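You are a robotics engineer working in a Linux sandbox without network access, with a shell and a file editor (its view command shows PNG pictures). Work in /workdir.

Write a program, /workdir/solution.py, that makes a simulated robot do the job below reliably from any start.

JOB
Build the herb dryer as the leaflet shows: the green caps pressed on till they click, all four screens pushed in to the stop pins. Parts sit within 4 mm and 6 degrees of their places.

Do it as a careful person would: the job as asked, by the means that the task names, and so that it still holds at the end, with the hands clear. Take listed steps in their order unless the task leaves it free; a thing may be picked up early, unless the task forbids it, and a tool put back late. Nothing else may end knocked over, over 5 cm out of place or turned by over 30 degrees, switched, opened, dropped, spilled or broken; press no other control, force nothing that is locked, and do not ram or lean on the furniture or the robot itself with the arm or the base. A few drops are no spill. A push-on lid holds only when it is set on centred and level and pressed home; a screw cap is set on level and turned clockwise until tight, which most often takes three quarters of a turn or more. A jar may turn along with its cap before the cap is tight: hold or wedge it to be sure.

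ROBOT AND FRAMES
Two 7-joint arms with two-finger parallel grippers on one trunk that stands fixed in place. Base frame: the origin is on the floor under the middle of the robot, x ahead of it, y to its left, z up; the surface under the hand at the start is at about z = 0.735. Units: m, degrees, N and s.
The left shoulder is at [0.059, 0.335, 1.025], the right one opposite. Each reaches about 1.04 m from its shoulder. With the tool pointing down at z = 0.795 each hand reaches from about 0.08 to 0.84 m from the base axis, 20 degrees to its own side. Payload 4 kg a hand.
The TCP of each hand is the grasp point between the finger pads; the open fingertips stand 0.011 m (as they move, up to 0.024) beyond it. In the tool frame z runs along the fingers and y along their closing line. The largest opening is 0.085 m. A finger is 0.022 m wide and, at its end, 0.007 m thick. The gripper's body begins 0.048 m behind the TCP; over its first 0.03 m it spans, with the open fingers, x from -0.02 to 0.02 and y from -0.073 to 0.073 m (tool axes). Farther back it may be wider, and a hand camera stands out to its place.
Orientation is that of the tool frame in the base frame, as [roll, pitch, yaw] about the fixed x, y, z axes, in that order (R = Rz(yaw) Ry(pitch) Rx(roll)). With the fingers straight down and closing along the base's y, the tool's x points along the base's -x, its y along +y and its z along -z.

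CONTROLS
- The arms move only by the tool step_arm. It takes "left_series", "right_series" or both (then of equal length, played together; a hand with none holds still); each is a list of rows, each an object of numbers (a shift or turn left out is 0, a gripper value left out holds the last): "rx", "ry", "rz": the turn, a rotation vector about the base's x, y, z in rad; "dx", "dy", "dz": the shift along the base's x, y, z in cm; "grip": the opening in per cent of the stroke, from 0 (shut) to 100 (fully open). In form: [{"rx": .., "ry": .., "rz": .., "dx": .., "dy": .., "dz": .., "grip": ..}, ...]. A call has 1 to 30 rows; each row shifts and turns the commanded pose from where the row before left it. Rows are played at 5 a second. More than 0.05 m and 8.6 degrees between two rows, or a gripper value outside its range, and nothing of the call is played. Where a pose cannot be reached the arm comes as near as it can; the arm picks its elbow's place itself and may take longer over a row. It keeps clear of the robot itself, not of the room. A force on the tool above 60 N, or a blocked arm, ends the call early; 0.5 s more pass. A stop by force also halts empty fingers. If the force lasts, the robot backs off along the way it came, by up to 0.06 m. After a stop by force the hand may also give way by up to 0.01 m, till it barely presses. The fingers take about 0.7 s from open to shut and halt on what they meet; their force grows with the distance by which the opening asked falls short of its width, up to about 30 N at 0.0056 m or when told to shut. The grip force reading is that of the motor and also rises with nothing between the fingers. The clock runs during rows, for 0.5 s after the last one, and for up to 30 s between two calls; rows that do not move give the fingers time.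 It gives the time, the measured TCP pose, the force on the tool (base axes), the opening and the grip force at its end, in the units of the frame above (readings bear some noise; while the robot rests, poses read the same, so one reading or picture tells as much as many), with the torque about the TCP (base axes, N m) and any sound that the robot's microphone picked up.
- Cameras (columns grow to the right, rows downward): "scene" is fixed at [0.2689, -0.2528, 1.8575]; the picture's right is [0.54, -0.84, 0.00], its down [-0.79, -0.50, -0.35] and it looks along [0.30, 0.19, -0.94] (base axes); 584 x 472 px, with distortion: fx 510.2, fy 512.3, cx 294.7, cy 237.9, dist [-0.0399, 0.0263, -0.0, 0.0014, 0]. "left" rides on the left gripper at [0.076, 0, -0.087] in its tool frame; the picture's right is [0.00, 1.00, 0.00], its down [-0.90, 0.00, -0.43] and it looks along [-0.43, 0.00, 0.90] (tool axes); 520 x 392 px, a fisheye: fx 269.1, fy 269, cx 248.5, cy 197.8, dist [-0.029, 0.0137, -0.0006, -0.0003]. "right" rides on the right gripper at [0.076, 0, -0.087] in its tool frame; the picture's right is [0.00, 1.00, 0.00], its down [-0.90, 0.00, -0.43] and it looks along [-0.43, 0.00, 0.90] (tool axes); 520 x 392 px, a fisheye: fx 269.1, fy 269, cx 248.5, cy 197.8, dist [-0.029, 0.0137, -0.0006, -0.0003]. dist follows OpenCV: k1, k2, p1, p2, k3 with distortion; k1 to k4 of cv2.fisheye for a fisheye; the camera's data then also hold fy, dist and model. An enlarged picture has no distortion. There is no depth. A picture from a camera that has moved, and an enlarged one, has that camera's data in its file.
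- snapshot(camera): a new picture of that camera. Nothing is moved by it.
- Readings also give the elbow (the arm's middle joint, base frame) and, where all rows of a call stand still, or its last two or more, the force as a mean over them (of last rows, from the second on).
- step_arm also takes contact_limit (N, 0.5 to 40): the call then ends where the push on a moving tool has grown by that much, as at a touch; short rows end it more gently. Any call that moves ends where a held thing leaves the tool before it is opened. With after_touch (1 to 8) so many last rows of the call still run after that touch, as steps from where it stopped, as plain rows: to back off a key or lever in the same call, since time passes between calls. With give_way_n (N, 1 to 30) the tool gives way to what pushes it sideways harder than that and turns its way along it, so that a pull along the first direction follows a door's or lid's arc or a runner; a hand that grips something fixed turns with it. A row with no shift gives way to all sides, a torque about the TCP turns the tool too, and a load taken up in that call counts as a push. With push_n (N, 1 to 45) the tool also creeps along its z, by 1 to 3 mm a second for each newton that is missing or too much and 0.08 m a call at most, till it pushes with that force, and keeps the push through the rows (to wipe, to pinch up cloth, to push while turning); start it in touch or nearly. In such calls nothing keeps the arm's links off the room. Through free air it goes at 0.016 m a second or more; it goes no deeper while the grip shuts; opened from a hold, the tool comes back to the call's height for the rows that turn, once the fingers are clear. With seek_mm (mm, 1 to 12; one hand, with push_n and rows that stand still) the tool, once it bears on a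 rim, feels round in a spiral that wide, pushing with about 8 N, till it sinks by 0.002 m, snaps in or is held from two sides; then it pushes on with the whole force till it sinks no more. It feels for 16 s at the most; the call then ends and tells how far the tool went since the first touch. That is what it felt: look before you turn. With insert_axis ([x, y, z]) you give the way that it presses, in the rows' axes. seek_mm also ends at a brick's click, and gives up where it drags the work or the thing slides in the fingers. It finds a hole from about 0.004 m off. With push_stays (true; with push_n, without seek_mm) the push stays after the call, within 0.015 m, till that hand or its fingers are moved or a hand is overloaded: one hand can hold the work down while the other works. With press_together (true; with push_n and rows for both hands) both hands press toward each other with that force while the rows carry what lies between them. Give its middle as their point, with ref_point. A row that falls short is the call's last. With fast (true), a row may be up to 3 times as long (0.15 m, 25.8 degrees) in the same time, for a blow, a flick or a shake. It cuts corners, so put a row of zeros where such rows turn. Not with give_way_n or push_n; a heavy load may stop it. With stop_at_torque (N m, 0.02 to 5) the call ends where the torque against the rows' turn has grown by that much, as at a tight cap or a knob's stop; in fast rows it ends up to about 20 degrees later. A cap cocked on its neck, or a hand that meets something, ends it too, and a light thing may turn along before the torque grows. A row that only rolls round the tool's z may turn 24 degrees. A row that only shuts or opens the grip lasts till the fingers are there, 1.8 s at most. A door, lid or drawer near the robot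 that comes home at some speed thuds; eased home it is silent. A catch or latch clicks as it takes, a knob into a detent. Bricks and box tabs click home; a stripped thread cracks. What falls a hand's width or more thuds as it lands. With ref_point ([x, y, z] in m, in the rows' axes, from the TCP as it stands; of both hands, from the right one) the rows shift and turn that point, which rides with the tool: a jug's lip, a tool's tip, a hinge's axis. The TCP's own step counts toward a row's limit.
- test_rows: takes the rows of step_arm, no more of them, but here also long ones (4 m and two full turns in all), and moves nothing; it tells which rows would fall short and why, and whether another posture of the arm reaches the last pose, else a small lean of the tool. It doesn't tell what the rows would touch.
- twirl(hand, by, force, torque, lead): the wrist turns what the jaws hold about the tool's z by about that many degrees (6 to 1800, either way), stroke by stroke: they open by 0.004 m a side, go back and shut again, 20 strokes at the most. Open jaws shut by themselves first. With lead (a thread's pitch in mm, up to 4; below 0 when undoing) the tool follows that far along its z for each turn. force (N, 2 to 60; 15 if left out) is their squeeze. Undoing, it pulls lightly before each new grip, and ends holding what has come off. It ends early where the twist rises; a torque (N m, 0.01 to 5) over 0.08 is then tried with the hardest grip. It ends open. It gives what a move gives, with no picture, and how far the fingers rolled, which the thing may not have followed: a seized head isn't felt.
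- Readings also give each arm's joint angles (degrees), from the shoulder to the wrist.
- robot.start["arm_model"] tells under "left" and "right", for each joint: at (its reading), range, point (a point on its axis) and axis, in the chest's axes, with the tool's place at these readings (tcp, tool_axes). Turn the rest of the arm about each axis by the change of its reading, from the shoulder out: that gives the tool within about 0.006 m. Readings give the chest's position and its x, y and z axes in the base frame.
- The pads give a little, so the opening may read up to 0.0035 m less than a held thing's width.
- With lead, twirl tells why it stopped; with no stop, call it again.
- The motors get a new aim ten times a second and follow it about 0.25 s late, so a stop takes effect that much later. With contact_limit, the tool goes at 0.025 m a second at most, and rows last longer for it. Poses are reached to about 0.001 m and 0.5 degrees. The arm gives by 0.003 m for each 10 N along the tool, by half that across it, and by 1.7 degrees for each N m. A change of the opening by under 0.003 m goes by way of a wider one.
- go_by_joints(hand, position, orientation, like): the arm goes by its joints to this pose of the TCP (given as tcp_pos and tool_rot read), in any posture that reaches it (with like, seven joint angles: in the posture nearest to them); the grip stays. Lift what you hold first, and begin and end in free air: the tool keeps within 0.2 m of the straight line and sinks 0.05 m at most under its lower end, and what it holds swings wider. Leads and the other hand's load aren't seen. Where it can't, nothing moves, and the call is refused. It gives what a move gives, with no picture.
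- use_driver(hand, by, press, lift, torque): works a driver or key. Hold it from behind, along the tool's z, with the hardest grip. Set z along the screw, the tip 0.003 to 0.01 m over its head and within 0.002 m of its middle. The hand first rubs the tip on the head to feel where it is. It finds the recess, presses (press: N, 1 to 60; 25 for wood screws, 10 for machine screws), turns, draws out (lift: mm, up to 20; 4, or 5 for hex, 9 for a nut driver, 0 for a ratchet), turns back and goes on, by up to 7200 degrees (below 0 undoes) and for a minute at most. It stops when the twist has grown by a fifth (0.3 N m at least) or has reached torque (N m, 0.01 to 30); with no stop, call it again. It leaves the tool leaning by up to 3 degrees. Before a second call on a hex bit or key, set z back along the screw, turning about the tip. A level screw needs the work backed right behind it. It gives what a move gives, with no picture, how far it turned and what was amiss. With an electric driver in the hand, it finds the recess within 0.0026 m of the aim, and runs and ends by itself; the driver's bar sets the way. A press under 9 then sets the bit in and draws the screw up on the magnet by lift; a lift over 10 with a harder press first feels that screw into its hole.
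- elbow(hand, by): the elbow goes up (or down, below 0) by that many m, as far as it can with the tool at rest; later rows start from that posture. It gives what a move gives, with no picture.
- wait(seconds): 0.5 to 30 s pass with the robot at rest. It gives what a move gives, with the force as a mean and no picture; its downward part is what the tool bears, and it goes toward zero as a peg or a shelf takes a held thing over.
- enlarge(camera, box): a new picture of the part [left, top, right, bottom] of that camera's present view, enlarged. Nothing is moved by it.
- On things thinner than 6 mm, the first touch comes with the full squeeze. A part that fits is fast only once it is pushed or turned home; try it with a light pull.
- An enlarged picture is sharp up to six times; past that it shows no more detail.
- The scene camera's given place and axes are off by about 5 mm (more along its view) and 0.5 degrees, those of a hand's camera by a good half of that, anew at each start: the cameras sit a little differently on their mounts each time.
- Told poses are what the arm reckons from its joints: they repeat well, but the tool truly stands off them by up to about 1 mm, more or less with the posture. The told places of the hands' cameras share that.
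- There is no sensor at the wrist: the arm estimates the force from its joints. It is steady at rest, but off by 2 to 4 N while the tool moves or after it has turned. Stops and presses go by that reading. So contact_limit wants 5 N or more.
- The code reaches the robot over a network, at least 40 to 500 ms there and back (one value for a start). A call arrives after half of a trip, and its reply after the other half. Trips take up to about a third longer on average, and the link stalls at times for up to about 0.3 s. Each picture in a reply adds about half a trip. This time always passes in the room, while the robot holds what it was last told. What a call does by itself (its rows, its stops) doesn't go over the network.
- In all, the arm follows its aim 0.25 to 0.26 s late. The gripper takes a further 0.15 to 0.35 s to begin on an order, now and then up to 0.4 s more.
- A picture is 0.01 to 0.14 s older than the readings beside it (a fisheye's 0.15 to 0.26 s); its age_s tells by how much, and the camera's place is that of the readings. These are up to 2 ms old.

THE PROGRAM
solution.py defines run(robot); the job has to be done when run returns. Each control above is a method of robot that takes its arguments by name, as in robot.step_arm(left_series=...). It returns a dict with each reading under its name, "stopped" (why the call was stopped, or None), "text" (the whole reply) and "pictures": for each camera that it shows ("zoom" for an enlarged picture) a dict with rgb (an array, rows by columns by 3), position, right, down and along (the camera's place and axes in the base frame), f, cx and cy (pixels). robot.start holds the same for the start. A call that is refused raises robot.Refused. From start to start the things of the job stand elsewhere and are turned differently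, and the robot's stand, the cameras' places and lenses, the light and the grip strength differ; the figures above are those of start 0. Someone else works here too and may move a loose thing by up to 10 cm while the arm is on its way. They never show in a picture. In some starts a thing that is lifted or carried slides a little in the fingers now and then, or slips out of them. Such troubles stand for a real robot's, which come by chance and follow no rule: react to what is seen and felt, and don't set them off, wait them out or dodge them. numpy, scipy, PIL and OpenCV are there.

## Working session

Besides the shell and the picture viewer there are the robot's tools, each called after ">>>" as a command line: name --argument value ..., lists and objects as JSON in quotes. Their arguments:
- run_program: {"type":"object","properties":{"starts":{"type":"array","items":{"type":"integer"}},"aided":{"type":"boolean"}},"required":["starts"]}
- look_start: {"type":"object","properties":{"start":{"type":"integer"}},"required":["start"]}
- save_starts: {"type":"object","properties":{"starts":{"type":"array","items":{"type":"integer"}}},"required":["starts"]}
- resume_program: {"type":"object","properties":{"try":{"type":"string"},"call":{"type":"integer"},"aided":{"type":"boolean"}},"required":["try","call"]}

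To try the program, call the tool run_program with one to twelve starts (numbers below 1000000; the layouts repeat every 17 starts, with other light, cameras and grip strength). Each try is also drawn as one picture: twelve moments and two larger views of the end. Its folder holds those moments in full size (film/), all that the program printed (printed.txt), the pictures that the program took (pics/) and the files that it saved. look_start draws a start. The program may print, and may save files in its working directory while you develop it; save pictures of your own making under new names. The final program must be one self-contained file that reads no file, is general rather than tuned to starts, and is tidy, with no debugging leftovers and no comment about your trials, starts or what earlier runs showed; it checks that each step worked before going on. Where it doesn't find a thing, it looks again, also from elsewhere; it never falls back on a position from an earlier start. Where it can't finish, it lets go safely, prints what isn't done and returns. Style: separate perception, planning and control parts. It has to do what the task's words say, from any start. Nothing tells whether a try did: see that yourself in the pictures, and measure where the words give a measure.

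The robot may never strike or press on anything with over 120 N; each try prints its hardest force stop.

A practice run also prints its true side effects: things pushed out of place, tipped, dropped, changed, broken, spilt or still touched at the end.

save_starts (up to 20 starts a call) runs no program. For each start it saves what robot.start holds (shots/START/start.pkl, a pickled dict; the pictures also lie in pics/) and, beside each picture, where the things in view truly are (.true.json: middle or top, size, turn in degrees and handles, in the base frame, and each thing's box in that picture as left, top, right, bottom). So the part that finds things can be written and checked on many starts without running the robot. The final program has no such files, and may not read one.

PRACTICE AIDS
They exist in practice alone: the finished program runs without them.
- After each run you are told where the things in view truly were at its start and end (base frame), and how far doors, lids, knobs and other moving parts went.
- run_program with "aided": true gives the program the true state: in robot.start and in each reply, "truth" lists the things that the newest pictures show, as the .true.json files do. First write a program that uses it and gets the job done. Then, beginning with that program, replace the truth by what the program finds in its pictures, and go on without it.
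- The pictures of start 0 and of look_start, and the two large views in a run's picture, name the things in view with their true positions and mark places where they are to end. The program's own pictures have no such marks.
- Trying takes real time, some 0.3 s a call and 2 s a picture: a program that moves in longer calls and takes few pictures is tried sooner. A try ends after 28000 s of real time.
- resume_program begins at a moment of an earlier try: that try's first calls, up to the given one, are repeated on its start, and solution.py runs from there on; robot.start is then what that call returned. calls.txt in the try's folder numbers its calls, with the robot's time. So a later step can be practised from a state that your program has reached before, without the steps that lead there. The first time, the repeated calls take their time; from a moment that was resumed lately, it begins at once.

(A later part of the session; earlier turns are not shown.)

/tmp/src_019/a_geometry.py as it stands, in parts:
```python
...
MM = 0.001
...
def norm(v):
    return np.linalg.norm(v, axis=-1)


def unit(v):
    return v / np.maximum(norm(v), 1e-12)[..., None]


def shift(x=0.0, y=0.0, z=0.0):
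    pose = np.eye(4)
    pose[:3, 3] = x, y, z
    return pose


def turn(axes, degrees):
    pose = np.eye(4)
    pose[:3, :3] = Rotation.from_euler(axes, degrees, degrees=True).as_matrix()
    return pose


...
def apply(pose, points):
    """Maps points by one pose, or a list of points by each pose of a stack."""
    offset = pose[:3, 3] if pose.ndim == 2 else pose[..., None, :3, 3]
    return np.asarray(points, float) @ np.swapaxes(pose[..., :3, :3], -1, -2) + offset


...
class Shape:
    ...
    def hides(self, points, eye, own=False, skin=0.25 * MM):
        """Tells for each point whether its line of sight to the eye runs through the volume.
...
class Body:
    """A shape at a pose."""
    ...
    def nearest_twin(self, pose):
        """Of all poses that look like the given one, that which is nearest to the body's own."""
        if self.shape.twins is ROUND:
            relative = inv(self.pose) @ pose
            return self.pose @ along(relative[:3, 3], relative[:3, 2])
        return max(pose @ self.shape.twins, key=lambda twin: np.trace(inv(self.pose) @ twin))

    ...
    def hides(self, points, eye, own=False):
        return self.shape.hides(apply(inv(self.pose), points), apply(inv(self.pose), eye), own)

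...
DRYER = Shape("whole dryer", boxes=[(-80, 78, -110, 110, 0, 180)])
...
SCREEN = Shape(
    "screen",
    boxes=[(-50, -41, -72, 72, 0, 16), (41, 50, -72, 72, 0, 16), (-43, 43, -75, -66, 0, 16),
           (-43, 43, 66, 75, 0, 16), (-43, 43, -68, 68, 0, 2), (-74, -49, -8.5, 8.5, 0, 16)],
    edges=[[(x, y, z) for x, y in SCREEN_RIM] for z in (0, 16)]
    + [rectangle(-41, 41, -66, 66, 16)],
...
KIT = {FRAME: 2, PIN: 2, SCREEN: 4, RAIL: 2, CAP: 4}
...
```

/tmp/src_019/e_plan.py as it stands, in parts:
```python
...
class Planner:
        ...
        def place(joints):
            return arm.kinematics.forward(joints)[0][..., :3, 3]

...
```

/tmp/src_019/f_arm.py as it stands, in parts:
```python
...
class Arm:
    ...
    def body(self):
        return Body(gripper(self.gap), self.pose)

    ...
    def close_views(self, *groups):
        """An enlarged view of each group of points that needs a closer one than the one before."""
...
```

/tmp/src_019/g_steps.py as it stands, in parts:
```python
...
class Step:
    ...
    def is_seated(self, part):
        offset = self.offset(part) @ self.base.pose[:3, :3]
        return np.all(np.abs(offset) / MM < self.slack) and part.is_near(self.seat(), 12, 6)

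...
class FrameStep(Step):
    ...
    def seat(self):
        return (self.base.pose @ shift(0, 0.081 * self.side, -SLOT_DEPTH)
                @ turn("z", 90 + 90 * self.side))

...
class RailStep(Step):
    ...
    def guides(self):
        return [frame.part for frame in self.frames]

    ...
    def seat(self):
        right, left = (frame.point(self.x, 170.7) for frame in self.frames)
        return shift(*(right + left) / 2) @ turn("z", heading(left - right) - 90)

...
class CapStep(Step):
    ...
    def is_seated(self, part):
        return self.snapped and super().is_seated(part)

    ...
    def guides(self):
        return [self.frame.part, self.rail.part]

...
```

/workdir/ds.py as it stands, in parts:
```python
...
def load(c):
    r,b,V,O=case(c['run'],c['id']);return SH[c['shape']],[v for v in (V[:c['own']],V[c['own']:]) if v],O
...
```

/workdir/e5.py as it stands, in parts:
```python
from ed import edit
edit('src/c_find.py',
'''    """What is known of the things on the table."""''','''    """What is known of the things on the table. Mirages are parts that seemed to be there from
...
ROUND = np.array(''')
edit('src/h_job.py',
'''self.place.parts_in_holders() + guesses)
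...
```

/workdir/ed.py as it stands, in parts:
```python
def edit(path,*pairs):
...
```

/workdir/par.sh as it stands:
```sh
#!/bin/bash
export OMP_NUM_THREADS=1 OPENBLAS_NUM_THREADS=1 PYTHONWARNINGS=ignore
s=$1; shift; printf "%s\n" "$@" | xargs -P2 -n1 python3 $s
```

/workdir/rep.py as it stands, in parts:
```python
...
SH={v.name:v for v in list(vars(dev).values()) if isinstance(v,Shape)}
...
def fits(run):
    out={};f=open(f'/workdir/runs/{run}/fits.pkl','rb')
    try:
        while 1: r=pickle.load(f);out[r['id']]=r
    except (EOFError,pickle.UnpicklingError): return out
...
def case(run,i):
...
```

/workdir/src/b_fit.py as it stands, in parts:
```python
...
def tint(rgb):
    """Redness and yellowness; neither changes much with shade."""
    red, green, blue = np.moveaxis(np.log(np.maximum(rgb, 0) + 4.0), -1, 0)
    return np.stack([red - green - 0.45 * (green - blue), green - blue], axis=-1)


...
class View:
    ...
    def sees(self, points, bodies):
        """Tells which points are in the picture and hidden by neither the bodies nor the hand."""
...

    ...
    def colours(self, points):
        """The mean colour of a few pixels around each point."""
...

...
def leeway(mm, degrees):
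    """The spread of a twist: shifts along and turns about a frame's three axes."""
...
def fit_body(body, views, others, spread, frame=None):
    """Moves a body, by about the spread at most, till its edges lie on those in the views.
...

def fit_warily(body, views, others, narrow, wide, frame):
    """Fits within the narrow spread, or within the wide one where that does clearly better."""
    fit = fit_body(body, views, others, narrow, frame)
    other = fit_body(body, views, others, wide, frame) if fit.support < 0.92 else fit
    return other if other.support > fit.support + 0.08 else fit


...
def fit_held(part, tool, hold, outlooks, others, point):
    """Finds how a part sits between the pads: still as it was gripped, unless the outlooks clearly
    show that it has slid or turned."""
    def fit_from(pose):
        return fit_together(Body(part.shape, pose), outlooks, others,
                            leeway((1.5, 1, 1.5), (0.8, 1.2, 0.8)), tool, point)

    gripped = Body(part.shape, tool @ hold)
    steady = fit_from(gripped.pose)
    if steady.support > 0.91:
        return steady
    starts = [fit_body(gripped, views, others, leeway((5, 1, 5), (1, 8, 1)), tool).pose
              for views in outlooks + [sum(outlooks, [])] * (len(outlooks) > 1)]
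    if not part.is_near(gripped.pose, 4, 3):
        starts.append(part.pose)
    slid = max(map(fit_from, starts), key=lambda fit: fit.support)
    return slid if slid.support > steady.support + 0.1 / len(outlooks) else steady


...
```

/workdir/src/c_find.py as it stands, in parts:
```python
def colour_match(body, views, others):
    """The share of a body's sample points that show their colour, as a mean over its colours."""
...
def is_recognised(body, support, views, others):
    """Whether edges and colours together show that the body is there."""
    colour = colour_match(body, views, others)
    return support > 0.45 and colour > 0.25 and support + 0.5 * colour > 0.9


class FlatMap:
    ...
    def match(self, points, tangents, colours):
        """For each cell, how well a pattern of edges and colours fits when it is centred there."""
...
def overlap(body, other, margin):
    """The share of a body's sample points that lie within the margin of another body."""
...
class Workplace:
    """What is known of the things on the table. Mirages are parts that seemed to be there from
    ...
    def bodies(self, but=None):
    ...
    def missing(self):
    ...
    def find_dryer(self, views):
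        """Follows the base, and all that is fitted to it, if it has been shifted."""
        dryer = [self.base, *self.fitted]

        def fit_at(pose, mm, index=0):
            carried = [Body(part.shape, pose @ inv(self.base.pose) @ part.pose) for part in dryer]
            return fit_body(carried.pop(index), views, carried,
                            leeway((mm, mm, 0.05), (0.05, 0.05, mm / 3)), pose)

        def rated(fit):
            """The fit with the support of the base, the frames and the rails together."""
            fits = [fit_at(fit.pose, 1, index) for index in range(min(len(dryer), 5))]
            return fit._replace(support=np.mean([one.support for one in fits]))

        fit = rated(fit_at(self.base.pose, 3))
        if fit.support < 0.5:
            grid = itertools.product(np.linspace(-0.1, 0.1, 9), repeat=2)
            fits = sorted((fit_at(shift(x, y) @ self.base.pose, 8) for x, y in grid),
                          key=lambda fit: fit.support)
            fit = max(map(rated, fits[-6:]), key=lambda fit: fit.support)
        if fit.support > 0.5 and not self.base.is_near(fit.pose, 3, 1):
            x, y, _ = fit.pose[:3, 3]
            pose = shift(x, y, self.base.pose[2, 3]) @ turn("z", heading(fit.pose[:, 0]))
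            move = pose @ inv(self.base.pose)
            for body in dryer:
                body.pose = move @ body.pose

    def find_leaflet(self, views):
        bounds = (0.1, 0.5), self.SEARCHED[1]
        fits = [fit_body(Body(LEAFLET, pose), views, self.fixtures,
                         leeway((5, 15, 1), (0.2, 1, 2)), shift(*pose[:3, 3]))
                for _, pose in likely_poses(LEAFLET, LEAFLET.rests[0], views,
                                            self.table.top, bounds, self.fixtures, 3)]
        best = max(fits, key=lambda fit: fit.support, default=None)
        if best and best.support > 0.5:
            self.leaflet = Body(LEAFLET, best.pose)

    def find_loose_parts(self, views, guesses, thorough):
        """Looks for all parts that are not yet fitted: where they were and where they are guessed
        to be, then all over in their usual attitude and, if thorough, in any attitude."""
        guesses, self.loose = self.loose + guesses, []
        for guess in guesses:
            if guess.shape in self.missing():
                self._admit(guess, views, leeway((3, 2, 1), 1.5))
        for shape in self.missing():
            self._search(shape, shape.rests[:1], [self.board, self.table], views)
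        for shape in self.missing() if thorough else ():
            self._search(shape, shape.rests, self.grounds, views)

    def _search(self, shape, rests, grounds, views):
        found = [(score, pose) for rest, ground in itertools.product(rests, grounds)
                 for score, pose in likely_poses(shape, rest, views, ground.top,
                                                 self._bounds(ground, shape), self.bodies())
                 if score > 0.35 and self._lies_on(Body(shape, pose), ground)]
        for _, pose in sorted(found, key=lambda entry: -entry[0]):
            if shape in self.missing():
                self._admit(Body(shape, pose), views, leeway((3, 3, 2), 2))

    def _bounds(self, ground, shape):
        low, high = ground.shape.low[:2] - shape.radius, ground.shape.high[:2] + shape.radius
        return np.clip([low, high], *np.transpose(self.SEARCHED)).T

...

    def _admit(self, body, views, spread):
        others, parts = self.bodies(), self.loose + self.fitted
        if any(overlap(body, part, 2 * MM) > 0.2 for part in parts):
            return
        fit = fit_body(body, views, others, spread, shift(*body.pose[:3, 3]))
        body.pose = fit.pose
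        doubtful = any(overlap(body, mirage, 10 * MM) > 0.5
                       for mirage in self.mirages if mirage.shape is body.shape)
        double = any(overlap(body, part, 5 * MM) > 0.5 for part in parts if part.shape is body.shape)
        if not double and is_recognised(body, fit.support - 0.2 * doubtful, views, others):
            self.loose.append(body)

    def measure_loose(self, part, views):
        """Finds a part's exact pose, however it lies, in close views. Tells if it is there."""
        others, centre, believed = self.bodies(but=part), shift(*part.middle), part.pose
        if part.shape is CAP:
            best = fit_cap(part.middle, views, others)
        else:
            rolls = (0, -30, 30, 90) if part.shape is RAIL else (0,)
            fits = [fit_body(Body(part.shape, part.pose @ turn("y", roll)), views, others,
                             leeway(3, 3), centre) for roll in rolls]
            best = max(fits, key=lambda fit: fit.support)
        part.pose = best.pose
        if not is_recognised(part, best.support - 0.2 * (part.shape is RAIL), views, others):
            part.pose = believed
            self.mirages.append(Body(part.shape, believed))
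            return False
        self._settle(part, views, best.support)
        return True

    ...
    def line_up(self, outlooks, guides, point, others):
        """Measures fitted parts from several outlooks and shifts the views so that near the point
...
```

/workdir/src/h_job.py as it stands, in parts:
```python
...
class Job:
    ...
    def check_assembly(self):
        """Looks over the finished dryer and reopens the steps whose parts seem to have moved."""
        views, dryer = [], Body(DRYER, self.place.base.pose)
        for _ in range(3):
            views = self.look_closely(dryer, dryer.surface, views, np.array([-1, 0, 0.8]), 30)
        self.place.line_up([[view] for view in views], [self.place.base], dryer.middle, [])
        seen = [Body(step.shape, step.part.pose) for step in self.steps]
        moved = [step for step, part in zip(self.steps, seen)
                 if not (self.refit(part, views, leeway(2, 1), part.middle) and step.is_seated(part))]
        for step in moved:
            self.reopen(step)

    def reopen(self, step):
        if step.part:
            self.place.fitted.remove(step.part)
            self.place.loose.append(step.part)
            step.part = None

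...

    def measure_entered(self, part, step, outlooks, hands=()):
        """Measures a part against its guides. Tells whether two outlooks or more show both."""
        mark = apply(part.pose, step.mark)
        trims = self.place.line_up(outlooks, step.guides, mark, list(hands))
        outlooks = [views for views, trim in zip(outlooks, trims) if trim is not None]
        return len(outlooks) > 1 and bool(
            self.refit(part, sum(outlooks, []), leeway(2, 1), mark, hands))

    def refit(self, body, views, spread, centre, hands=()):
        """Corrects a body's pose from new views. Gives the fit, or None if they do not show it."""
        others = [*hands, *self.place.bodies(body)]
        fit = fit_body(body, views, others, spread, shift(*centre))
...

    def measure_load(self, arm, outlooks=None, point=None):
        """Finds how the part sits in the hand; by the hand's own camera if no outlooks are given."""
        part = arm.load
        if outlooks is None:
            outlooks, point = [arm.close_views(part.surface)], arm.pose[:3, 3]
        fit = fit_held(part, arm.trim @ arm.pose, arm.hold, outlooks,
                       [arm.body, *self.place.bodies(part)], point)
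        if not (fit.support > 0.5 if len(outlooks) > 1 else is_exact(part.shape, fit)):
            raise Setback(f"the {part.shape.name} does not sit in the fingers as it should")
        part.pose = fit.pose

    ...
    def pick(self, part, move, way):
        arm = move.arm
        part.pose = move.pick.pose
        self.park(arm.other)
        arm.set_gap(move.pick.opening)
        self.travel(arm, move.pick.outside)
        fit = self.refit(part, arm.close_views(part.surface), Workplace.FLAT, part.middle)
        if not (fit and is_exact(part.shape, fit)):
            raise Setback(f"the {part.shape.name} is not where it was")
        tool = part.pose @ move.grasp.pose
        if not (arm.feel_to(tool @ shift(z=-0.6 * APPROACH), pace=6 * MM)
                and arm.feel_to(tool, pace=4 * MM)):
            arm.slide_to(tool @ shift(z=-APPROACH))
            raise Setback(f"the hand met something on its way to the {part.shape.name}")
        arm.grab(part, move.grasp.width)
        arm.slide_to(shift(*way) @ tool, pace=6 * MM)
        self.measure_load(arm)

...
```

```bash
cd /workdir && python3 - <<'E'
from ed import edit
edit('src/h_job.py',('    def measure_entered','    def measure_load'),
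'''    def measure_entered(self, part, step, outlooks, hands=()):
        """Measures a part, which may have slid home, against its guides. Tells whether two
        outlooks or more show both."""
        mark = apply(part.pose, step.mark)
        trims = self.place.line_up(outlooks, step.guides, mark, list(hands))
        outlooks = [views for views, trim in zip(outlooks, trims) if trim is not None]
        guesses = [part.pose, part.nearest_twin(step.seat())]
        return len(outlooks) > 1 and bool(
            self.place.refit(part, guesses, sum(outlooks, []), leeway(2, 1), mark, hands))

''',
'''        fit = self.refit(part, arm.close_views(part.surface), Workplace.FLAT, part.middle)
''','''        views = arm.close_views(part.surface)
        fit = self.place.refit(part, [part.pose], views, Workplace.FLAT, part.middle)
''',
('        seen = [Body(step.shape, step.part.pose) for step in self.steps]','    def reopen'),
'''        for step in [step for step in self.steps if not self.looks_seated(step, views)]:
            self.reopen(step)

    def looks_seated(self, step, views):
        part = Body(step.shape, step.part.pose)
        return (self.place.refit(part, [part.pose], views, leeway(2, 1), part.middle)
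                and step.is_seated(part))

''')
edit('src/c_find.py','    def measure_loose(self',
'''    def refit(self, body, guesses, views, spread, centre, hands=()):
        """Corrects a body's pose from new views, starting from each of the guessed poses. Gives the
        fit, or None if the views do not show the body."""
        others = [*hands, *self.bodies(body)]
        fit = best_of(fit_body(Body(body.shape, pose), views, others, spread, shift(*centre))
                      for pose in guesses)
        if (fit.support > 0.75
                or is_recognised(Body(body.shape, fit.pose), fit.support, views, others)):
            body.pose = fit.pose
            return fit
        return None

    def measure_loose(self''',
'''            fit = max(map(rated, fits[-6:]), key=lambda fit: fit.support)''','''            fit = best_of(map(rated, fits[-6:]))''',
'''        best = max(fits, key=lambda fit: fit.support, default=None)
        if best and best.support > 0.5:''','''        if fits and (best := best_of(fits)).support > 0.5:''',
'''            fits = [fit_body(Body(part.shape, part.pose @ turn("y", roll)), views, others,
                             leeway(3, 3), centre) for roll in rolls]
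            best = max(fits, key=lambda fit: fit.support)''',
'''            best = best_of(fit_body(Body(part.shape, part.pose @ turn("y", roll)), views, others,
                                    leeway(3, 3), centre) for roll in rolls)''')
edit('src/b_fit.py','def fit_warily','''def best_of(fits):
    return max(fits, key=lambda fit: fit.support)


def fit_warily''','max(map(fit_from, starts), key=lambda fit: fit.support)','best_of(map(fit_from, starts))')
E
./sm.sh 019_start45 019_start34 019_start39 019_start35 | cut -c1-260
```

```text
== 019_start45
58 rsf: r1/0>0/0 462 G T(-0.3 0.7 0.8)(0.2 0.2 -0.2)
113 lsf: l1/0>0/0 462 G T(0.0 -0.7 1.1)(0.1 0.0 0.1)
167 rr: r0/90>0/90 210 G G T(0.5 -0.5 -0.1)(-0.1 0.0 -0.1)
239 fr: l15v/92>15v/90 110 G G T(0.1 -0.7 0.1)(0.2 -0.6 0.6)
308 rcrr: r15v/30>15v/150 264 G SNAP_ON -> right cap of the rear rail False G <385 d: snap> SNAP_ON -> right cap of the front rail True <386 d: pop> <395 d: snap stopped in row 10 (right hand):>
396 rcrr: r15v/75>15v/150 264 G <434 d: snap> SNAP_ON -> right cap of the rear rail True
437 lcrr: l30v/-165>30v/180 204 G SNAP_ON -> left cap of the rear rail False G <511 d: snap> SNAP_ON -> left cap of the front rail True
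514 lcrr: l15v/75>15v/135 205 G <554 d: snap> SNAP_ON -> left cap of the rear rail True
557 rsp: r29v/91>30v/165 306 G G F(-0.4 0.4 6.3)(-0.1 -0.7 -0.0) T(-0.5 0.8 -0.3)(-0.0 -0.3 -0.0)
640 lsp: l29v/-90>30v/165 306 G G F(-1.6 0.8 7.3)(0.3 -0.3 -0.0) T(-1.0 0.9 0.0)(0.2 -0.1 -0.0)
719 s1: r30v/-180>30v/-180 169 G T(0.7 -1.1 0.3)(0.6 -0.2 0.6)
768 s2: !!777 inspect the screen is not where it was
794 s2: F(-5.0 4.6 -3.0)(4.8 -2.7 1.4)UNSEEN l30v/-180>30v/-180 191 !!825 pick the screen is not where it was
842 s2: !!851 inspect the screen is not where it was
867 s2: r15^/3>15^/0 118 G T(1.5 0.4 0.8)(0.0 -0.7 -0.3)
916 s3: r15^/0>15^/0 247 G T(1.9 -0.9 0.4)(0.1 0.2 -0.1)
968 s4: l15v/178>15v/-120 195* l30^/-119>30^/0 169 G T(1.5 -0.0 0.4)(-0.1 -0.1 -0.3) CHECK_ASSEMBLY
== 019_start34
82 rsf: r1/-0>0/-0 462 miss G T(-0.3 0.5 0.7)(-0.1 0.0 -0.1)
147 lsf: l1/-0>0/-0 462 G T(0.1 -0.7 0.2)(-0.1 0.1 0.0)
202 rr: r0/90>0/90 210 !!216 pick the top rail is not where it was
235 rr: r0/91>0/90 105 G G T(0.4 -0.6 -0.3)(-0.2 -0.4 0.2)
307 fr: r0/90>0/90 210 G G T(0.2 -0.1 0.3)(-0.2 -0.5 0.1)
379 rcrr: r30v/-90>60^/-60 154* r15/120>90v/90 163 G <455 d: snap> SNAP_ON -> right cap of the rear rail True
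458 lcrr: l15v/-30>15v/180 264 G SNAP_ON -> left cap of the rear rail False G <534 d: snap stopped in row 8 (left hand): th> SNAP_ON -> left cap of the front rail True
538 lcrr: l15v/-105>15v/180 264 G <580 d: snap> SNAP_ON -> left cap of the rear rail True
583 rcfr: r0/60>0/105 287 G <621 d: snap> SNAP_ON -> right cap of the front rail True
624 rsp: r29v/60>30v/165 306 G G F(1.5 -0.3 8.5)(0.4 -0.1 -0.0)UNSEEN F(1.4 0.6 8.4)(-0.1 -0.0 0.0) F(-0.1 0.0 6.6)(-0.2 0.1 0.0) T(-1.0 -0.4 -0.0)(0.1 -0.2 -0.0)
744 lsp: l29v/-92>30v/165 306 G G T(-2.0 -1.0 0.5)(-0.0 -0.1 0.0)
822 s1: l30v/180>30v/180 169 G T(0.8 0.7 0.3)(-0.6 -0.3 -0.4)
875 s2: r15^/-0>15^/-0 118 G T(1.4 0.4 0.3)(0.2 -0.4 0.0)
924 s3: r15^/-0>15^/-0 247 G T(2.1 -0.1 -0.1)(0.3 0.0 0.1)
979 s4: r30v/-82>30v/180 134 G T(2.2 -0.4 0.4)(0.3 -0.2 0.3) CHECK_ASSEMBLY
1045 lsf: T(-0.2 -0.1 0.5)(0.1 0.2 0.1)
1058 fr: T(-0.0 0.2 -0.3)(0.3 0.1 0.3)
1071 s1: T(1.8 1.4 -0.2)(0.2 -0.1 0.4)
1083 s2: T(1.9 0.7 -0.1)(0.1 -0.0 -0.0)
1098 s3: T(1.8 0.2 0.3)(0.2 0.1 -0.0)
== 019_start39
49 rsf: r1/-0>0/-0 462 G T(0.1 0.3 -0.1)(-2.0 -0.1 0.0)
102 lsf: l1/-0>0/-0 462 G T(-0.1 -0.6 0.8)(0.0 0.1 -0.0)
158 rr: r0/-90>0/-90 210 G G T(-1.8 -0.8 0.1)(-0.0 -0.6 -1.8)
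228 fr: r0/-90>0/-89 210 !!242 pick the top rail is not where it was
263 fr: l0/-88>0/-89 210 G G T(0.0 -0.4 0.6)(0.0 -1.3 0.3)
333 rcrr: r15v/-90>75^/90 182 !!361 fit_part the green cap left the fingers
380 rcrr: r30v/90>60^/-60 154* r0/120>90v/90 230 G <450 d: snap> SNAP_ON -> right cap of the rear rail True
453 lcrr: l15v/90>15v/75 253 G SNAP_ON -> left cap of the rear rail False G <520 d: snap> SNAP_ON -> left cap of the front rail True
523 lcrr: l15v/90>15v/90 205 G <560 d: snap> SNAP_ON -> left cap of the rear rail True
563 rcfr: r0/90>0/120 287 G <604 d: snap stopped in row 8 (right hand): t> SNAP_ON -> right cap of the front rail True
607 rsp: r16^/105>15^/60 305 G G F(-0.1 -1.3 6.0)(-0.2 -0.2 0.0) T(-1.1 -2.5 0.5)(0.1 -0.4 -0.0)
683 lsp: l30v/-62>30v/-180 306 G G T(1.0 -1.6 0.6)(0.1 -0.2 -0.0)
755 s1: r30v/180>30v/180 169 G F(-9.2 0.9 0.4)(0.3 -0.4 0.3) F(-9.3 1.2 -0.3)(0.0 0.0 0.1) T(0.8 -1.6 0.1)(-0.0 -0.2 -0.4)
857 s2: r15^/-0>15^/-0 118 G T(1.8 -0.2 0.2)(0.8 -0.3 0.1)
905 s3: r15^/-0>15^/-0 247 G T(1.4 0.2 1.2)(-1.4 0.3 -0.7)
956 s4: l0/-168>0/-120 280* l30v/-120>30v/180 191 G T(2.0 0.1 0.0)(-0.1 -0.0 0.1) CHECK_ASSEMBLY
1054 rsf: T(-0.1 0.5 1.0)(-0.0 0.1 -0.1)
== 019_start35
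55 rsf: r1/-0>0/-0 462 G T(-0.5 1.0 -0.1)(0.2 0.0 -0.1)
110 lsf: l1/-0>0/-0 462 G T(0.0 -0.6 0.5)(0.0 0.0 0.0)
167 rr: l15v/-90>15v/90 110 G G T(0.4 -0.7 -0.4)(0.0 -0.5 0.0)
238 fr: l15v/90>15v/90 168 G G T(0.1 0.3 0.1)(-0.0 -0.8 -0.0)
307 rcrr: r15v/150>15v/180 205 G <348 d: snap> SNAP_ON -> right cap of the rear rail True
351 lcrr: l15v/90>15v/120 264 G SNAP_ON -> left cap of the rear rail False G <416 d: snap> SNAP_ON -> left cap of the front rail True
419 lcrr: l15v/15>15v/120 264 G <457 d: snap> SNAP_ON -> left cap of the rear rail True
460 rcfr: r30v/-90>30v/-75 204 G <501 d: snap> SNAP_ON -> right cap of the front rail True
504 rsp: r31v/-75>30v/-135 306 G G F(-0.1 0.5 8.1)(-0.1 -0.1 0.0)UNSEEN T(-0.9 0.4 0.0)(-0.1 -0.1 -0.0)
587 lsp: l29v/-76>30v/180 306 G G F(0.6 0.2 9.2)(0.1 -0.2 -0.0)UNSEEN F(1.4 0.0 9.2)(0.1 0.1 -0.0)UNSEEN !!692 pick the fingers did not close on the stop pin
712 lsp: F(0.4 -2.0 12.2)(0.5 0.7 0.0)UNSEEN !!741 pick the stop pin is not where it was
758 lsp: T(-0.8 -0.5 0.2)(-0.1 -0.3 -0.0)
769 s1: r30v/180>30v/180 169 G T(0.1 0.5 0.7)(0.2 0.1 0.0)UNSEEN T(1.0 0.6 0.6)(-0.1 0.2 -0.3)
841 s2: l30v/180>30v/180 169 G T(2.4 -0.4 -0.1)(-0.1 0.0 -0.4)
896 s3: r15^/86>15^/-0 247 G T(1.7 -0.2 0.5)(0.1 -0.1 -0.1)
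946 s4: l30^/-86>30^/-0 169 !!967 fit_part the screen left the fingers
986 s4: l30^/-85>30^/-0 169 G T(1.9 -0.2 -0.3)(-0.5 -0.1 -0.1) CHECK_ASSEMBLY
1053 rsf: T(0.7 0.4 0.6)(-0.0 0.1 0.1)
1067 lsf: T(0.5 -0.6 0.8)(-0.2 -0.1 -0.1)
1082 s1: T(1.3 1.2 -0.1)(0.1 0.1 -0.1)
1099 s2: T(1.6 -0.2 0.0)(0.1 0.1 -0.1)
1113 s3: T(1.9 -0.8 0.0)(0.1 0.1 -0.2)
```

```bash
cd /workdir && python3 lg.py 019_start45 768 867 '^> ' | cut -c1-200 | awk '!/#[0-9]+ (frame|rail|base)/' | head -70; python3 lg.py 019_start34 202 216 '^> ' ; python3 lg.py 019_start39 228 242 '^> '
```

```text
768 MEASURE_ENTERED 
768 LINE_UP 
768 LINE_UP -(-0.2 0 -0.4) (0.1 0.1 -0.1)
768 #635 screen s0.77 (616.2 -84.7 779.6)(0.6 -0.2 0.8) d(0.1 -0.3 -0.6)(0.5 -0.4 0.7)
768 MEASURE_ENTERED -seen=True (616.2 -84.7 779.6)(0.6 -0.2 0.8) ENTERED seated=True off(0.7 -1.1 0.3)(0.6 -0.2 0.6)
768 FIT_PART ===== screen 2
768 INSPECT 
777 #636 screen s0.32 (496.9 137.4 743.2)(0.3 -1.4 2.9) d(1.6 5.4 -1.6)(0.1 -2.0 2.8)
777 SETBACK in inspect the screen is not where it was
777 FREE_HANDS 
777 SURVEY 
794 FIND_DRYER 
794 FIND_DRYER -(620.5 -83.4 769.8)(0 0 0.2)
794 #643 screen s0.92 (681.8 118.4 743.5)(-0.4 0.1 178.6) d(0.1 0.2 0.4)(0.3 -0.1 0.2)
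794 #644 screen s0.28 (481.4 137.3 743.1)(1.4 0.5 2.9) d(-13.7 5.1 -1.2)(1.2 0 2.8)
794 #645 screen s0.83 (495.5 -298.9 743.0)(-0.9 -0.1 -0.1) d(0.2 0.5 -1.4)(0.1 0 -0.1)
794 #646 screen s0.54 (610.4 -79.1 808.3)(4.8 -2.8 1.5) d(-5.4 3.9 -3.6)(4.8 -2.7 1.4)
794 SURVEY -missing [] leaflet (821.3 -97.6 742.2)(-0.7 30.2 10.0) screen(694 118 752) screen(483 -299 751) screen(598 -80 816)
794 FIT_PART ===== screen 2
794 INSPECT 
808 MEASURE_ENTERED 
808 LINE_UP 
808 LINE_UP -(-0.2 -0.1 -0.8) (0.1 -0.2 0) (0.1 0.2 -0.4)
808 #660 screen s0.37 (614.2 -81.3 806.5)(7.0 -2.8 0.5) d(3.8 -2.3 -1.9)(2.2 0.1 -0.9)
808 MEASURE_ENTERED -seen=False (610.4 -79.1 808.3)(4.8 -2.8 1.5) ENTERED seated=False off(-5.0 4.6 -3.0)(4.8 -2.7 1.4)UNSEEN
817 #661 screen s0.57 (612.6 -83.9 798.1)(0.4 1.9 0.2) d(2.8 -4.0 -9.2)(-4.5 4.7 -1.3)
817 #662 screen s0.60 (612.7 -84.0 798.5)(0 0 0.1) d(-0.1 0 0)(0 0 -0.1)
817 #663 screen s0.58 (613.8 -83.7 798.5)(0 -0.1 0.1) d(1.0 0.3 0)(0 -0.1 -0.1)
817 INSPECT -(613.3 -83.8 798.5)(0 0 0.1)
817 NEXT_TRANSFER 
817 NEXT_TRANSFER -left 30v/-180>30v/-180 area191 cost9.6 (-75.1 0 27.3)(180.0 30.0 180.0)
817 PICK 
825 #664 screen s0.55 (613.4 -83.5 798.5)(0 0 0.5) d(0.1 0.3 0)(0 0 0.4)
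825 SETBACK in pick the screen is not where it was
825 FREE_HANDS 
825 SURVEY 
842 FIND_DRYER 
842 FIND_DRYER -(620.5 -83.4 769.8)(0 0 0.2)
842 #671 screen s0.91 (681.8 118.0 743.3)(-0.5 0.1 178.6) d(0 -0.5 -0.3)(0 0 0)
842 #672 screen s0.84 (495.3 -298.8 743.1)(-0.5 0.2 -0.1) d(-0.2 0.1 0.1)(0.4 0.3 0)
842 #673 screen s0.54 (612.6 -83.0 797.9)(-2.0 -2.6 0.4) d(-1.0 1.0 -1.2)(-2.0 -2.6 0.3)
842 SURVEY -missing [] leaflet (821.3 -97.6 742.2)(-0.7 30.2 10.0) screen(694 118 751) screen(483 -299 751) screen(600 -83 805)
842 FIT_PART ===== screen 2
842 INSPECT 
851 #674 screen s0.54 (615.2 -83.6 800.1)(0.7 -4.3 0.5) d(2.4 -1.0 1.9)(2.7 -1.7 0.3)
851 SETBACK in inspect the screen is not where it was
851 FREE_HANDS 
851 SURVEY 
867 FIND_DRYER 
867 FIND_DRYER -(620.5 -83.4 769.8)(0 0 0.2)
867 #681 screen s0.91 (681.9 118.0 743.1)(-0.4 0.3 178.4) d(0.1 0 -0.1)(-0.1 -0.2 -0.1)
867 #682 screen s0.95 (495.7 -299.1 744.0)(-1.0 -0.5 0) d(0.3 -0.3 0.7)(-0.5 -0.7 0)
867 #683 screen s0.58 (614.6 -83.2 796.9)(-2.2 -6.8 0) d(1.5 0 -1.9)(-0.2 -4.2 -0.5)
867 #684 screen s0.55 (609.4 -78.4 809.4)(4.7 -2.3 1.5) d(-6.4 4.3 -2.5)(4.7 -2.2 1.4)
867 #685 screen s0.25 (517.5 -83.4 809.6)(-1.3 3.3 -0.3) d(7.5 0.9 -1.0)(-1.3 3.3 -0.4)
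867 #686 screen s0.92 (562.7 140.6 744.0)(0.2 0.1 2.7) d(-1.3 -0.7 0.2)(0.2 0.1 -0.5)
867 SURVEY -missing [] leaflet (821.3 -97.6 742.2)(-0.7 30.2 10.0) screen(694 118 751) screen(484 -299 752) screen(551 140 752)
867 FIT_PART ===== screen 2
867 INSPECT 
202 MEASURE_ENTERED 
202 LINE_UP 
202 #173 base s0.95 (621.2 -84.7 768.4)(0 -0.1 -0.1) d(-0.2 0.2 0)(0 -0.1 0)
202 LINE_UP -(0.1 -0.2 0) (0.4 -0.4 -0.2)
202 #175 frame s0.85 (621.7 -4.7 750.6)(0.1 -0.1 179.9) d(0 0.2 -0.4)(0.9 -0.1 0)
202 MEASURE_ENTERED -seen=True (621.7 -4.7 750.6)(0.1 -0.1 179.9) ENTERED seated=True off(0.1 -0.7 0.2)(-0.1 0.1 0)
202 FIT_PART ===== rear rail
202 INSPECT 
211 #176 rail s0.97 (501.6 -85.0 748.8)(-0.1 -1.8 -0.2) d(0.2 1.5 0.9)(-0.5 1.7 0.1)
211 #177 rail s0.56 (500.4 -84.8 745.0)(-0.6 -30.2 0.2) d(-1.0 1.7 -3.0)(-0.9 3.4 0.1)
211 #178 rail s0.82 (500.2 -85.0 748.7)(-0.3 12.0 -0.4) d(-1.2 1.5 0.8)(-0.7 -14.4 0)
211 #179 rail s0.61 (505.7 -85.2 744.8)(4.3 87.8 4.0) d(4.3 1.3 -3.1)(-0.2 1.4 0)
211 #180 rail s0.95 (501.5 -84.7 748.4)(-0.1 0 -0.2) d(-0.2 0.3 0)(-0.1 0 0)
211 #181 rail s0.98 (501.4 -85.1 748.4)(0 -0.1 -0.3) d(-0.2 -0.1 0)(0 -0.1 0)
211 INSPECT -(501.4 -84.9 748.5)(-0.1 0 -0.3)
211 NEXT_TRANSFER 
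211 NEXT_TRANSFER -right 0/90>0/90 area210 cost8.7 (0 20.0 19.6)(180.0 0 -90.0)
211 PICK 
214 T rail (480 -106 750) -89.0 0
216 #182 rail s0.32 (500.8 -84.5 748.5)(0.1 0 -179.8) d(-0.6 0.4 0)(0 0 0.5)
216 SETBACK in pick the rail is not where it was
216 FREE_HANDS 
216 SURVEY 
228 MEASURE_ENTERED 
228 LINE_UP 
228 #197 frame s0.73 (523.9 -120.6 750.4)(-2.5 0 0.1) d(2.1 -4.8 -1.2)(-0.3 0 0.1)
228 #198 frame s0.68 (516.1 -114.9 747.5)(0.3 0.7 -0.1) d(-4.6 -3.6 -3.8)(2.5 0.7 -0.1)
228 #199 frame s0.81 (519.7 46.3 751.7)(0.2 -0.1 179.9) d(-1.3 0.3 0.1)(0 0.1 -0.1)
228 #200 frame s0.80 (519.3 46.3 751.6)(0.2 -0.2 179.8) d(-1.5 0.3 0)(0 0.2 -0.2)
228 #201 frame s0.53 (522.3 -117.6 751.1)(-1.2 0 0) d(0.5 -3.8 -0.3)(1.0 0 0)
228 #202 frame s0.87 (522.8 -114.7 750.7)(0.1 -0.1 0) d(1.0 -3.1 -0.6)(2.3 -0.1 0)
228 #203 frame s0.79 (521.6 46.7 751.8)(0 0.1 179.9) d(0.3 0.4 0.3)(0.2 -0.1 -0.1)
228 #204 frame s0.78 (522.5 47.1 751.2)(-0.1 0.1 179.8) d(1.2 0.6 -0.4)(0.3 -0.1 -0.2)
228 #205 frame s0.61 (524.3 -115.3 751.6)(-0.7 0 0) d(-1.2 0.4 0)(-0.2 0 0)
228 #206 frame s0.75 (520.2 46.5 751.6)(0.2 0 -180.0) d(0.4 0.3 0)(0.1 0 0)
228 LINE_UP -(-0.1 -0.3 -0.1) (-0.3 0.5 -0.6)
228 #207 rail s0.88 (568.7 -33.9 922.3)(0 -0.6 -0.3) d(-1.4 0.2 -0.6)(-0.1 -0.4 -0.7)
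228 MEASURE_ENTERED -seen=True (568.7 -33.9 922.3)(0 -0.6 -0.3) ENTERED seated=True off(-1.8 -0.8 0.1)(0 -0.6 -1.8)
228 FIT_PART ===== front rail
228 INSPECT 
238 #208 rail s0.92 (345.3 -34.9 751.2)(0 -1.2 -0.1) d(0.2 0.6 1.7)(-0.3 1.7 0)
238 #209 rail s0.51 (343.8 -35.6 748.3)(0 -23.6 -0.1) d(-1.3 -0.1 -1.2)(-0.2 9.3 0.1)
238 #210 rail s0.70 (343.9 -35.2 750.0)(-0.1 16.0 0) d(-1.2 0.3 0.5)(-0.4 -11.1 0.1)
238 #211 rail s0.55 (349.4 -34.9 747.0)(-0.8 88.1 -0.9) d(4.3 0.6 -2.5)(-0.3 1.0 0.1)
238 #212 rail s0.98 (344.6 -34.7 749.6)(0 0 -0.1) d(-0.8 0.2 0)(0 0 0)
238 #213 rail s0.90 (345.2 -35.6 749.6)(0 0 -0.1) d(-0.1 -0.8 0)(0 0 0)
238 INSPECT -(344.9 -35.2 749.6)(0 0 -0.1)
238 NEXT_TRANSFER 
238 NEXT_TRANSFER -right 0/-90>0/-89 area210 cost4.9 (0 20.0 19.6)(180.0 0 -90.0)
238 PICK 
240 T rail (403 -41 750) -88.0 0
242 #214 rail s0.00 (343.5 -35.6 749.6)(0 0 -0.6) d(-1.4 -0.4 0)(0 0 -0.5)
242 SETBACK in pick the rail is not where it was
242 FREE_HANDS 
242 SURVEY 
```

```bash
cd /workdir && cat > t40.py <<'E'
from rep import *
import re,os
NM={'screen':'gauze screen'};R=[]
for run in sorted(os.path.basename(p) for p in glob.glob(f'runs/{sys.argv[1]}_*')):
    F=fits(run);T=[]
    for l in open(f'runs/{run}/log.txt'):
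        m=re.match(r'\[(\d+) \d+s\]   truth (.*) \((.*)\)',l)
        if m: T.append((int(m[1]),m[2],np.array(eval(m[3]))))
    for i,r in F.items():
        if len(r['views'])>=4 and r['views'][0][1]['model']=='fisheye' and SH[r['shape']] in KIT and r['spread'][0]>0.002:
            try: _,b,V,O=case(run,i)
            except KeyError: continue
            d=min([norm(c-b.middle) for k,n,c in T if k<=r['call'] and n==NM.get(r['shape'],r['shape'])]+[1])
            R.append((r['shape'],d<0.006,r['support'],colour_match(b,V,O),run[9:],i))
pickle.dump(R,open(f'/tmp/adm{sys.argv[1]}.pkl','wb'))
E
./par.sh t40.py 018 019; python3 - <<'E'
import pickle,numpy as np
R=pickle.load(open('/tmp/adm018.pkl','rb'))+pickle.load(open('/tmp/adm019.pkl','rb'))
for s in sorted({r[0] for r in R}):
    ok=[r for r in R if r[0]==s and r[2]>0.45 and r[3]>0.25 and r[2]+.5*r[3]>0.9]
    t=sorted([r for r in ok if r[1]],key=lambda r:r[2]+.5*r[3]);f=sorted([r for r in ok if not r[1]],key=lambda r:-r[2]-.5*r[3])
    rej=sorted([r for r in R if r[0]==s and r[1] and r not in ok],key=lambda r:-r[2]-.5*r[3])
    g=lambda L:' '.join(f'{r[2]:.2f}/{r[3]:.2f}({r[4]}#{r[5]})' for r in L[:5])
    print(s,len(t),'pct',np.percentile([r[2] for r in t],[5,25,50]).round(2),'\n  low true',g(t),'\n  false',g(f),'\n  rejected near truth',g(rej))
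E
```

```text
green cap 130 pct [0.72 0.88 0.94] 
  low true 0.62/0.57(43#26) 0.65/0.70(39#31) 0.66/0.75(44#31) 0.57/1.00(39#353) 0.60/1.00(39#230) 
  false 0.80/1.00(25#29) 0.90/0.80(44#28) 0.83/0.75(38#31) 
  rejected near truth 0.49/0.67(24#43) 0.49/0.67(24#51) 0.49/0.67(24#56) 0.41/0.67(24#58) 0.36/0.67(24#57)
screen 293 pct [0.76 0.86 0.89] 
  low true 0.69/0.62(34#59) 0.60/0.84(29#517) 0.60/0.86(29#535) 0.66/0.79(23#27) 0.70/0.79(39#23) 
  false 0.65/0.82(24#24) 0.58/0.93(45#683) 0.54/0.97(45#673) 0.55/0.83(45#684) 0.54/0.84(45#646) 
  rejected near truth 
side frame 54 pct [0.58 0.64 0.69] 
  low true 0.62/0.74(24#33) 0.62/0.74(34#46) 0.58/0.86(19#16) 0.58/0.93(19#19) 0.60/0.89(37#18) 
  false  
  rejected near truth 
stop pin 112 pct [0.62 0.73 0.81] 
  low true 0.67/0.50(49#623) 0.68/0.50(44#706) 0.62/0.67(35#526) 0.65/0.64(19#19) 0.66/0.64(19#21) 
  false 0.67/0.75(25#395) 0.66/0.75(25#402) 
  rejected near truth 0.45/1.00(24#46) 0.79/0.25(38#19) 0.79/0.25(38#20) 0.77/0.25(19#739) 0.48/0.80(38#405)
top rail 58 pct [0.73 0.83 0.88] 
  low true 0.64/1.00(27#24) 0.71/0.87(24#27) 0.73/0.88(34#192) 0.73/0.88(32#24) 0.76/0.88(24#28) 
  false 0.92/0.30(20#25) 0.87/0.30(37#27) 
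  rejected near truth 0.44/0.00(34#193) 0.06/0.00(39#226) 0.05/0.00(32#149)
```

```bash
cd /workdir && python3 - <<'E'
import re,glob,collections,numpy as np
D=collections.defaultdict(list)
for p in sorted(glob.glob('runs/01[89]_*/log.txt')):
    L=open(p).read().split('\n');last=None;chk=False;first=None
    if '018_start29' in p: continue
    for l in L:
        m=re.search(r'fit #(\d+) (.*) s(\d\.\d+)',l)
        if 'CHECK_ASSEMBLY' in l: chk=True
        if 'FIT_PART' in l: chk=False
        if l.rstrip().endswith('INSPECT'): first=[]
        if m:
            last=(m[2],float(m[3]),p[7:8]+p[14:16]+'#'+m[1])
            if first is not None: first.append(last)
            if chk and m[2]!='base': D['check',m[2]].append(last[1:])
        if 'MEASURE_ENTERED ->' in l: D['entered',last[0]].append(last[1:]);first=None
        if 'INSPECT ->' in l and first: D['loose',last[0]].append(max(x[1:] for x in first));first=None
for k,v in sorted(D.items()): print(k,len(v),np.percentile([x[0] for x in v],[10,50]).round(2),' '.join(f'{a}({b})' for a,b in sorted(v)[:7]))
E
```

```text
('check', 'green cap') 76 [0.84 0.93] 0.67(919#1003) 0.79(830#865) 0.79(830#867) 0.83(919#1002) 0.83(934#1008) 0.84(843#729) 0.84(934#1007)
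('check', 'screen') 76 [0.67 0.77] 0.54(937#853) 0.58(825#723) 0.62(825#724) 0.62(843#736) 0.62(934#1013) 0.63(935#842) 0.65(919#1008)
('check', 'side frame') 38 [0.7  0.75] 0.64(935#832) 0.67(934#1002) 0.68(830#862) 0.69(937#844) 0.7(843#724) 0.71(825#713) 0.72(830#861)
('check', 'stop pin') 38 [0.78 0.85] 0.69(929#793) 0.76(939#987) 0.77(937#851) 0.78(919#1005) 0.78(937#852) 0.78(939#988) 0.79(827#667)
('check', 'top rail') 38 [0.82 0.86] 0.7(934#1004) 0.79(843#726) 0.8(944#1019) 0.81(825#714) 0.82(830#864) 0.82(919#999) 0.83(827#660)
('entered', 'green cap') 1 [0.94 0.94] 0.94(919#1028)
('entered', 'screen') 110 [0.74 0.82] 0.37(945#660) 0.64(825#639) 0.66(937#883) 0.69(825#586) 0.7(939#825) 0.7(949#974) 0.71(827#562)
('entered', 'side frame') 67 [0.73 0.83] 0.65(937#868) 0.66(919#126) 0.67(825#739) 0.69(843#744) 0.7(919#132) 0.72(830#881) 0.72(923#153)
('entered', 'stop pin') 89 [0.63 0.76] 0.48(935#537) 0.53(937#538) 0.56(949#635) 0.58(919#597) 0.58(923#809) 0.59(935#459) 0.62(938#520)
('entered', 'top rail') 45 [0.83 0.88] 0.73(830#169) 0.8(819#156) 0.8(919#223) 0.83(825#213) 0.83(923#258) 0.84(843#177) 0.84(919#328)
('loose', 'green cap') 94 [0.95 0.99] 0.83(843#375) 0.9(825#301) 0.92(830#262) 0.92(850#358) 0.92(934#377) 0.94(830#283) 0.95(825#232)
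('loose', 'screen') 85 [0.92 0.95] 0.9(820#398) 0.9(824#767) 0.9(929#557) 0.91(850#528) 0.92(820#542) 0.92(825#493) 0.92(825#657)
('loose', 'side frame') 45 [0.83 0.87] 0.79(944#32) 0.82(830#30) 0.82(850#30) 0.83(819#59) 0.83(825#57) 0.83(850#59) 0.84(843#60)
('loose', 'stop pin') 49 [0.78 0.84] 0.6(832#329) 0.62(949#401) 0.64(919#522) 0.73(819#712) 0.74(819#728) 0.79(830#550) 0.79(919#620)
('loose', 'top rail') 47 [0.94 0.98] 0.88(937#133) 0.91(825#156) 0.92(919#225) 0.93(843#182) 0.94(819#158) 0.94(937#197) 0.95(820#95)
```

```bash
cd /workdir && python3 - <<'E'
from ed import edit
edit('src/c_find.py','''    colour = colour_match(body, views, others)
    return support > 0.45 and colour''','''    colour, least = colour_match(body, views, others), 0.6 if body.shape is SCREEN else 0.45
    return support > least and colour''',
('    def find_loose_parts','    def _search'),
'''    def find_loose_parts(self, views, guesses, thorough):
        """Looks for all parts that are not yet fitted: where they were or are guessed to be, then
        all over in their usual attitude, then in the dryer and, if thorough, in any attitude."""
        guesses, self.loose = self.loose + guesses, []
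        dryer, spread = Body(DRYER, self.base.pose), leeway((3, 2, 1), 1.5)
        inside = [guess for guess in guesses if overlap(guess, dryer, MM)]
        self._admit([guess for guess in guesses if guess not in inside], views, spread)
        for shape in self.missing():
            self._search(shape, shape.rests[:1], [self.board, self.table], views)
        self._admit(inside, views, spread)
        for shape in self.missing() if thorough else ():
            self._search(shape, shape.rests, self.grounds, views)

''',
('        for _, pose in sorted(found, key=lambda entry: -entry[0]):','    def _bounds'),
'''        found.sort(key=lambda entry: -entry[0])
        self._admit([Body(shape, pose) for _, pose in found], views, leeway((3, 3, 2), 2))

''',
('    def _admit(self','    def refit'),
'''    def _admit(self, candidates, views, spread):
        """Takes on, of each kind that is missing, those candidates that the views confirm."""
        for body in candidates:
            others, parts = self.bodies(), self.loose + self.fitted
            if (body.shape not in self.missing()
                    or any(overlap(body, part, 2 * MM) > 0.2 for part in parts)):
                continue
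            fit = fit_body(body, views, others, spread, shift(*body.pose[:3, 3]))
            body.pose = fit.pose
            doubtful, double = (
                any(overlap(body, one, margin) > 0.5 for one in group if one.shape is body.shape)
                for group, margin in ((self.mirages, 10 * MM), (parts, 5 * MM)))
            if not double and is_recognised(body, fit.support - 0.2 * doubtful, views, others):
                self.loose.append(body)

''')
E
ls shots | tr '\n' ' '; cat > t41.py <<'E'
from rep import *
import os
R=[]
for run in sorted(os.path.basename(p) for p in glob.glob(f'runs/{sys.argv[1]}_*')):
    F=fits(run);k=min(r['call'] for r in F.values() if len(r['views'])>=4 and r['views'][0][1]['model']=='fisheye');C={}
    for i,r in F.items():
        if r['call']==k and r['support']>0.57 and (SH[r['shape']] in KIT or r['shape'] in('leaflet','base')):
            _,b,V,O=case(run,i)
            for name,p in b.shape.colours.items():
                p=apply(b.pose,p)
                for v in V:
                    seen=v.sees(p,O)&~b.hides(p+16*MM*unit(v.eye-p),v.eye)
                    C.setdefault(name[0]+b.shape.name.split()[-1][0],[]).extend((tint(v.colours(p))-v.board_tint)[seen])
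    print(run[9:],' '.join(f"{n}{np.median(C[n],axis=0)[0]*100:4.0f},{np.median(C[n],axis=0)[1]*100:3.0f}" for n in ['bb','br','bs','ys','yf','gc','rp','wl'] if C.get(n)),flush=True)
E
./par.sh t41.py 018 019; grep -A3 ^COLOURS src/b_fit.py
```

```text
0 1 10 11 12 13 14 15 16 2 3 4 5 6 7 8 9 19 br  16, -2 bs  13, -5 ys  -4, 26 yf  -8, 24 gc -69, 15 rp  74,-19 wl  -4,-21
19 bb  16,  1 br  16, -3 bs  13, -5 ys  -4, 25 yf  -7, 24 gc -67, 15 rp  75,-20 wl  -4,-21
20 br  18, -0 bs  16, -5 ys  -4, 21 yf  -6, 28 gc -74, 14 rp  82,-20 wl  -3,-25
23 bb  18, -2 br  17, -8 bs  14, -9 ys  -3, 20 yf  -2, 33 gc -66, 11 rp  83,-20 wl  -3,-24
23 br  17, -8 bs  15, -7 ys  -3, 20 yf  -2, 32 gc -66,  9 rp  83,-20 wl  -3,-24
29 bb  18, -3 br  16,-10 bs  16, -9 ys  -4, 19 yf  -2, 30 gc -66,  8 rp  83,-22 wl  -2,-30
24 br  16,-13 bs  16,-10 ys  -6, 17 yf  -9, 28 gc -68,  6 rp  79,-26 wl  -4,-32
34 bb  16,-10 br  16,-15 bs  15,-14 ys  -5, 17 yf  -9, 23 gc -57,  6 rp  73,-24 wl  -3,-32
25 br  16,-14 bs  14, -9 ys  -3, 18 yf  -4, 26 gc -68,  8 rp  84,-22 wl  -3,-29
35 bb  18, -1 br  17, -9 bs  16, -8 ys  -4, 22 yf  -4, 33 gc -65, 11 rp  83,-21 wl  -3,-26
27 br  18,-10 bs  16,-12 ys  -4, 15 yf  -7, 21 gc -60,  2 rp  84,-25 wl  -3,-33
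29 br  16,-10 bs  15, -7 ys  -4, 19 yf  -3, 31 gc -67,  6 rp  83,-21 wl  -2,-30
37 bb  18, -2 br  18, -2 bs  17, -7 ys  -3, 19 yf  -4, 28 gc -72, 12 rp  81,-20 wl  -2,-27
38 bb  16,-12 br  15,-18 bs  15,-11 ys  -6, 15 yf -10, 20 gc -66,  7 rp  79,-27 wl  -5,-34
30 br  16, -7 bs  14, -5 ys  -4, 22 yf  -3, 33 gc -67, 14 rp  83,-19 wl  -3,-27
39 bb  18, -2 br  17, -8 bs  14,-11 ys  -5, 19 yf  -3, 31 gc -67, 11 rp  83,-22 wl  -3,-27
32 br  16,-11 bs  14,-13 ys  -5, 17 yf  -8, 26 gc -68, 11 rp  84,-23 wl  -3,-30
38 br  15,-19 bs  15,-12 ys  -6, 14 yf -10, 20 gc -66,  9 rp  55,-28 wl  -5,-34
44 bb  17,-11 br  18,-10 bs  17,-13 ys  -4, 17 yf  -5, 23 gc -60,  6 rp  83,-24 wl  -3,-31
43 br  18, -2 bs  16, -5 ys  -3, 19 yf  -2, 30 gc -59,  8 rp  82,-22 wl  -2,-25
45 bb  17, -8 br  17, -2 bs  16, -7 ys  -4, 22 yf  -9, 25 gc -71, 13 rp  72,-22 wl  -3,-27
50 br  16,-12 bs  15,-11 ys  -4, 17 yf  -4, 26 gc -65,  6 rp  79,-23 wl  -3,-29
48 bb  18, -4 br  17,-13 bs  16, -9 ys  -4, 19 yf  -4, 34 gc -63,  8 rp  84,-23 wl  -3,-30
49 bb  18, -6 br  17,-12 bs  15,-11 ys  -5, 18 yf  -9, 26 gc -65, 10 rp  82,-23 wl  -3,-29
COLOURS = {"brown": ((0.08, 0.33), (-0.35, 0.6)), "yellow": ((-0.2, 0.05), (0.06, 2)),
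           "green": ((-9, -0.27), (-0.26, 2)), "red": ((0.5, 9), (-2, 2)),
           "white": ((-0.07, 0.06), (-0.4, -0.12))}
```

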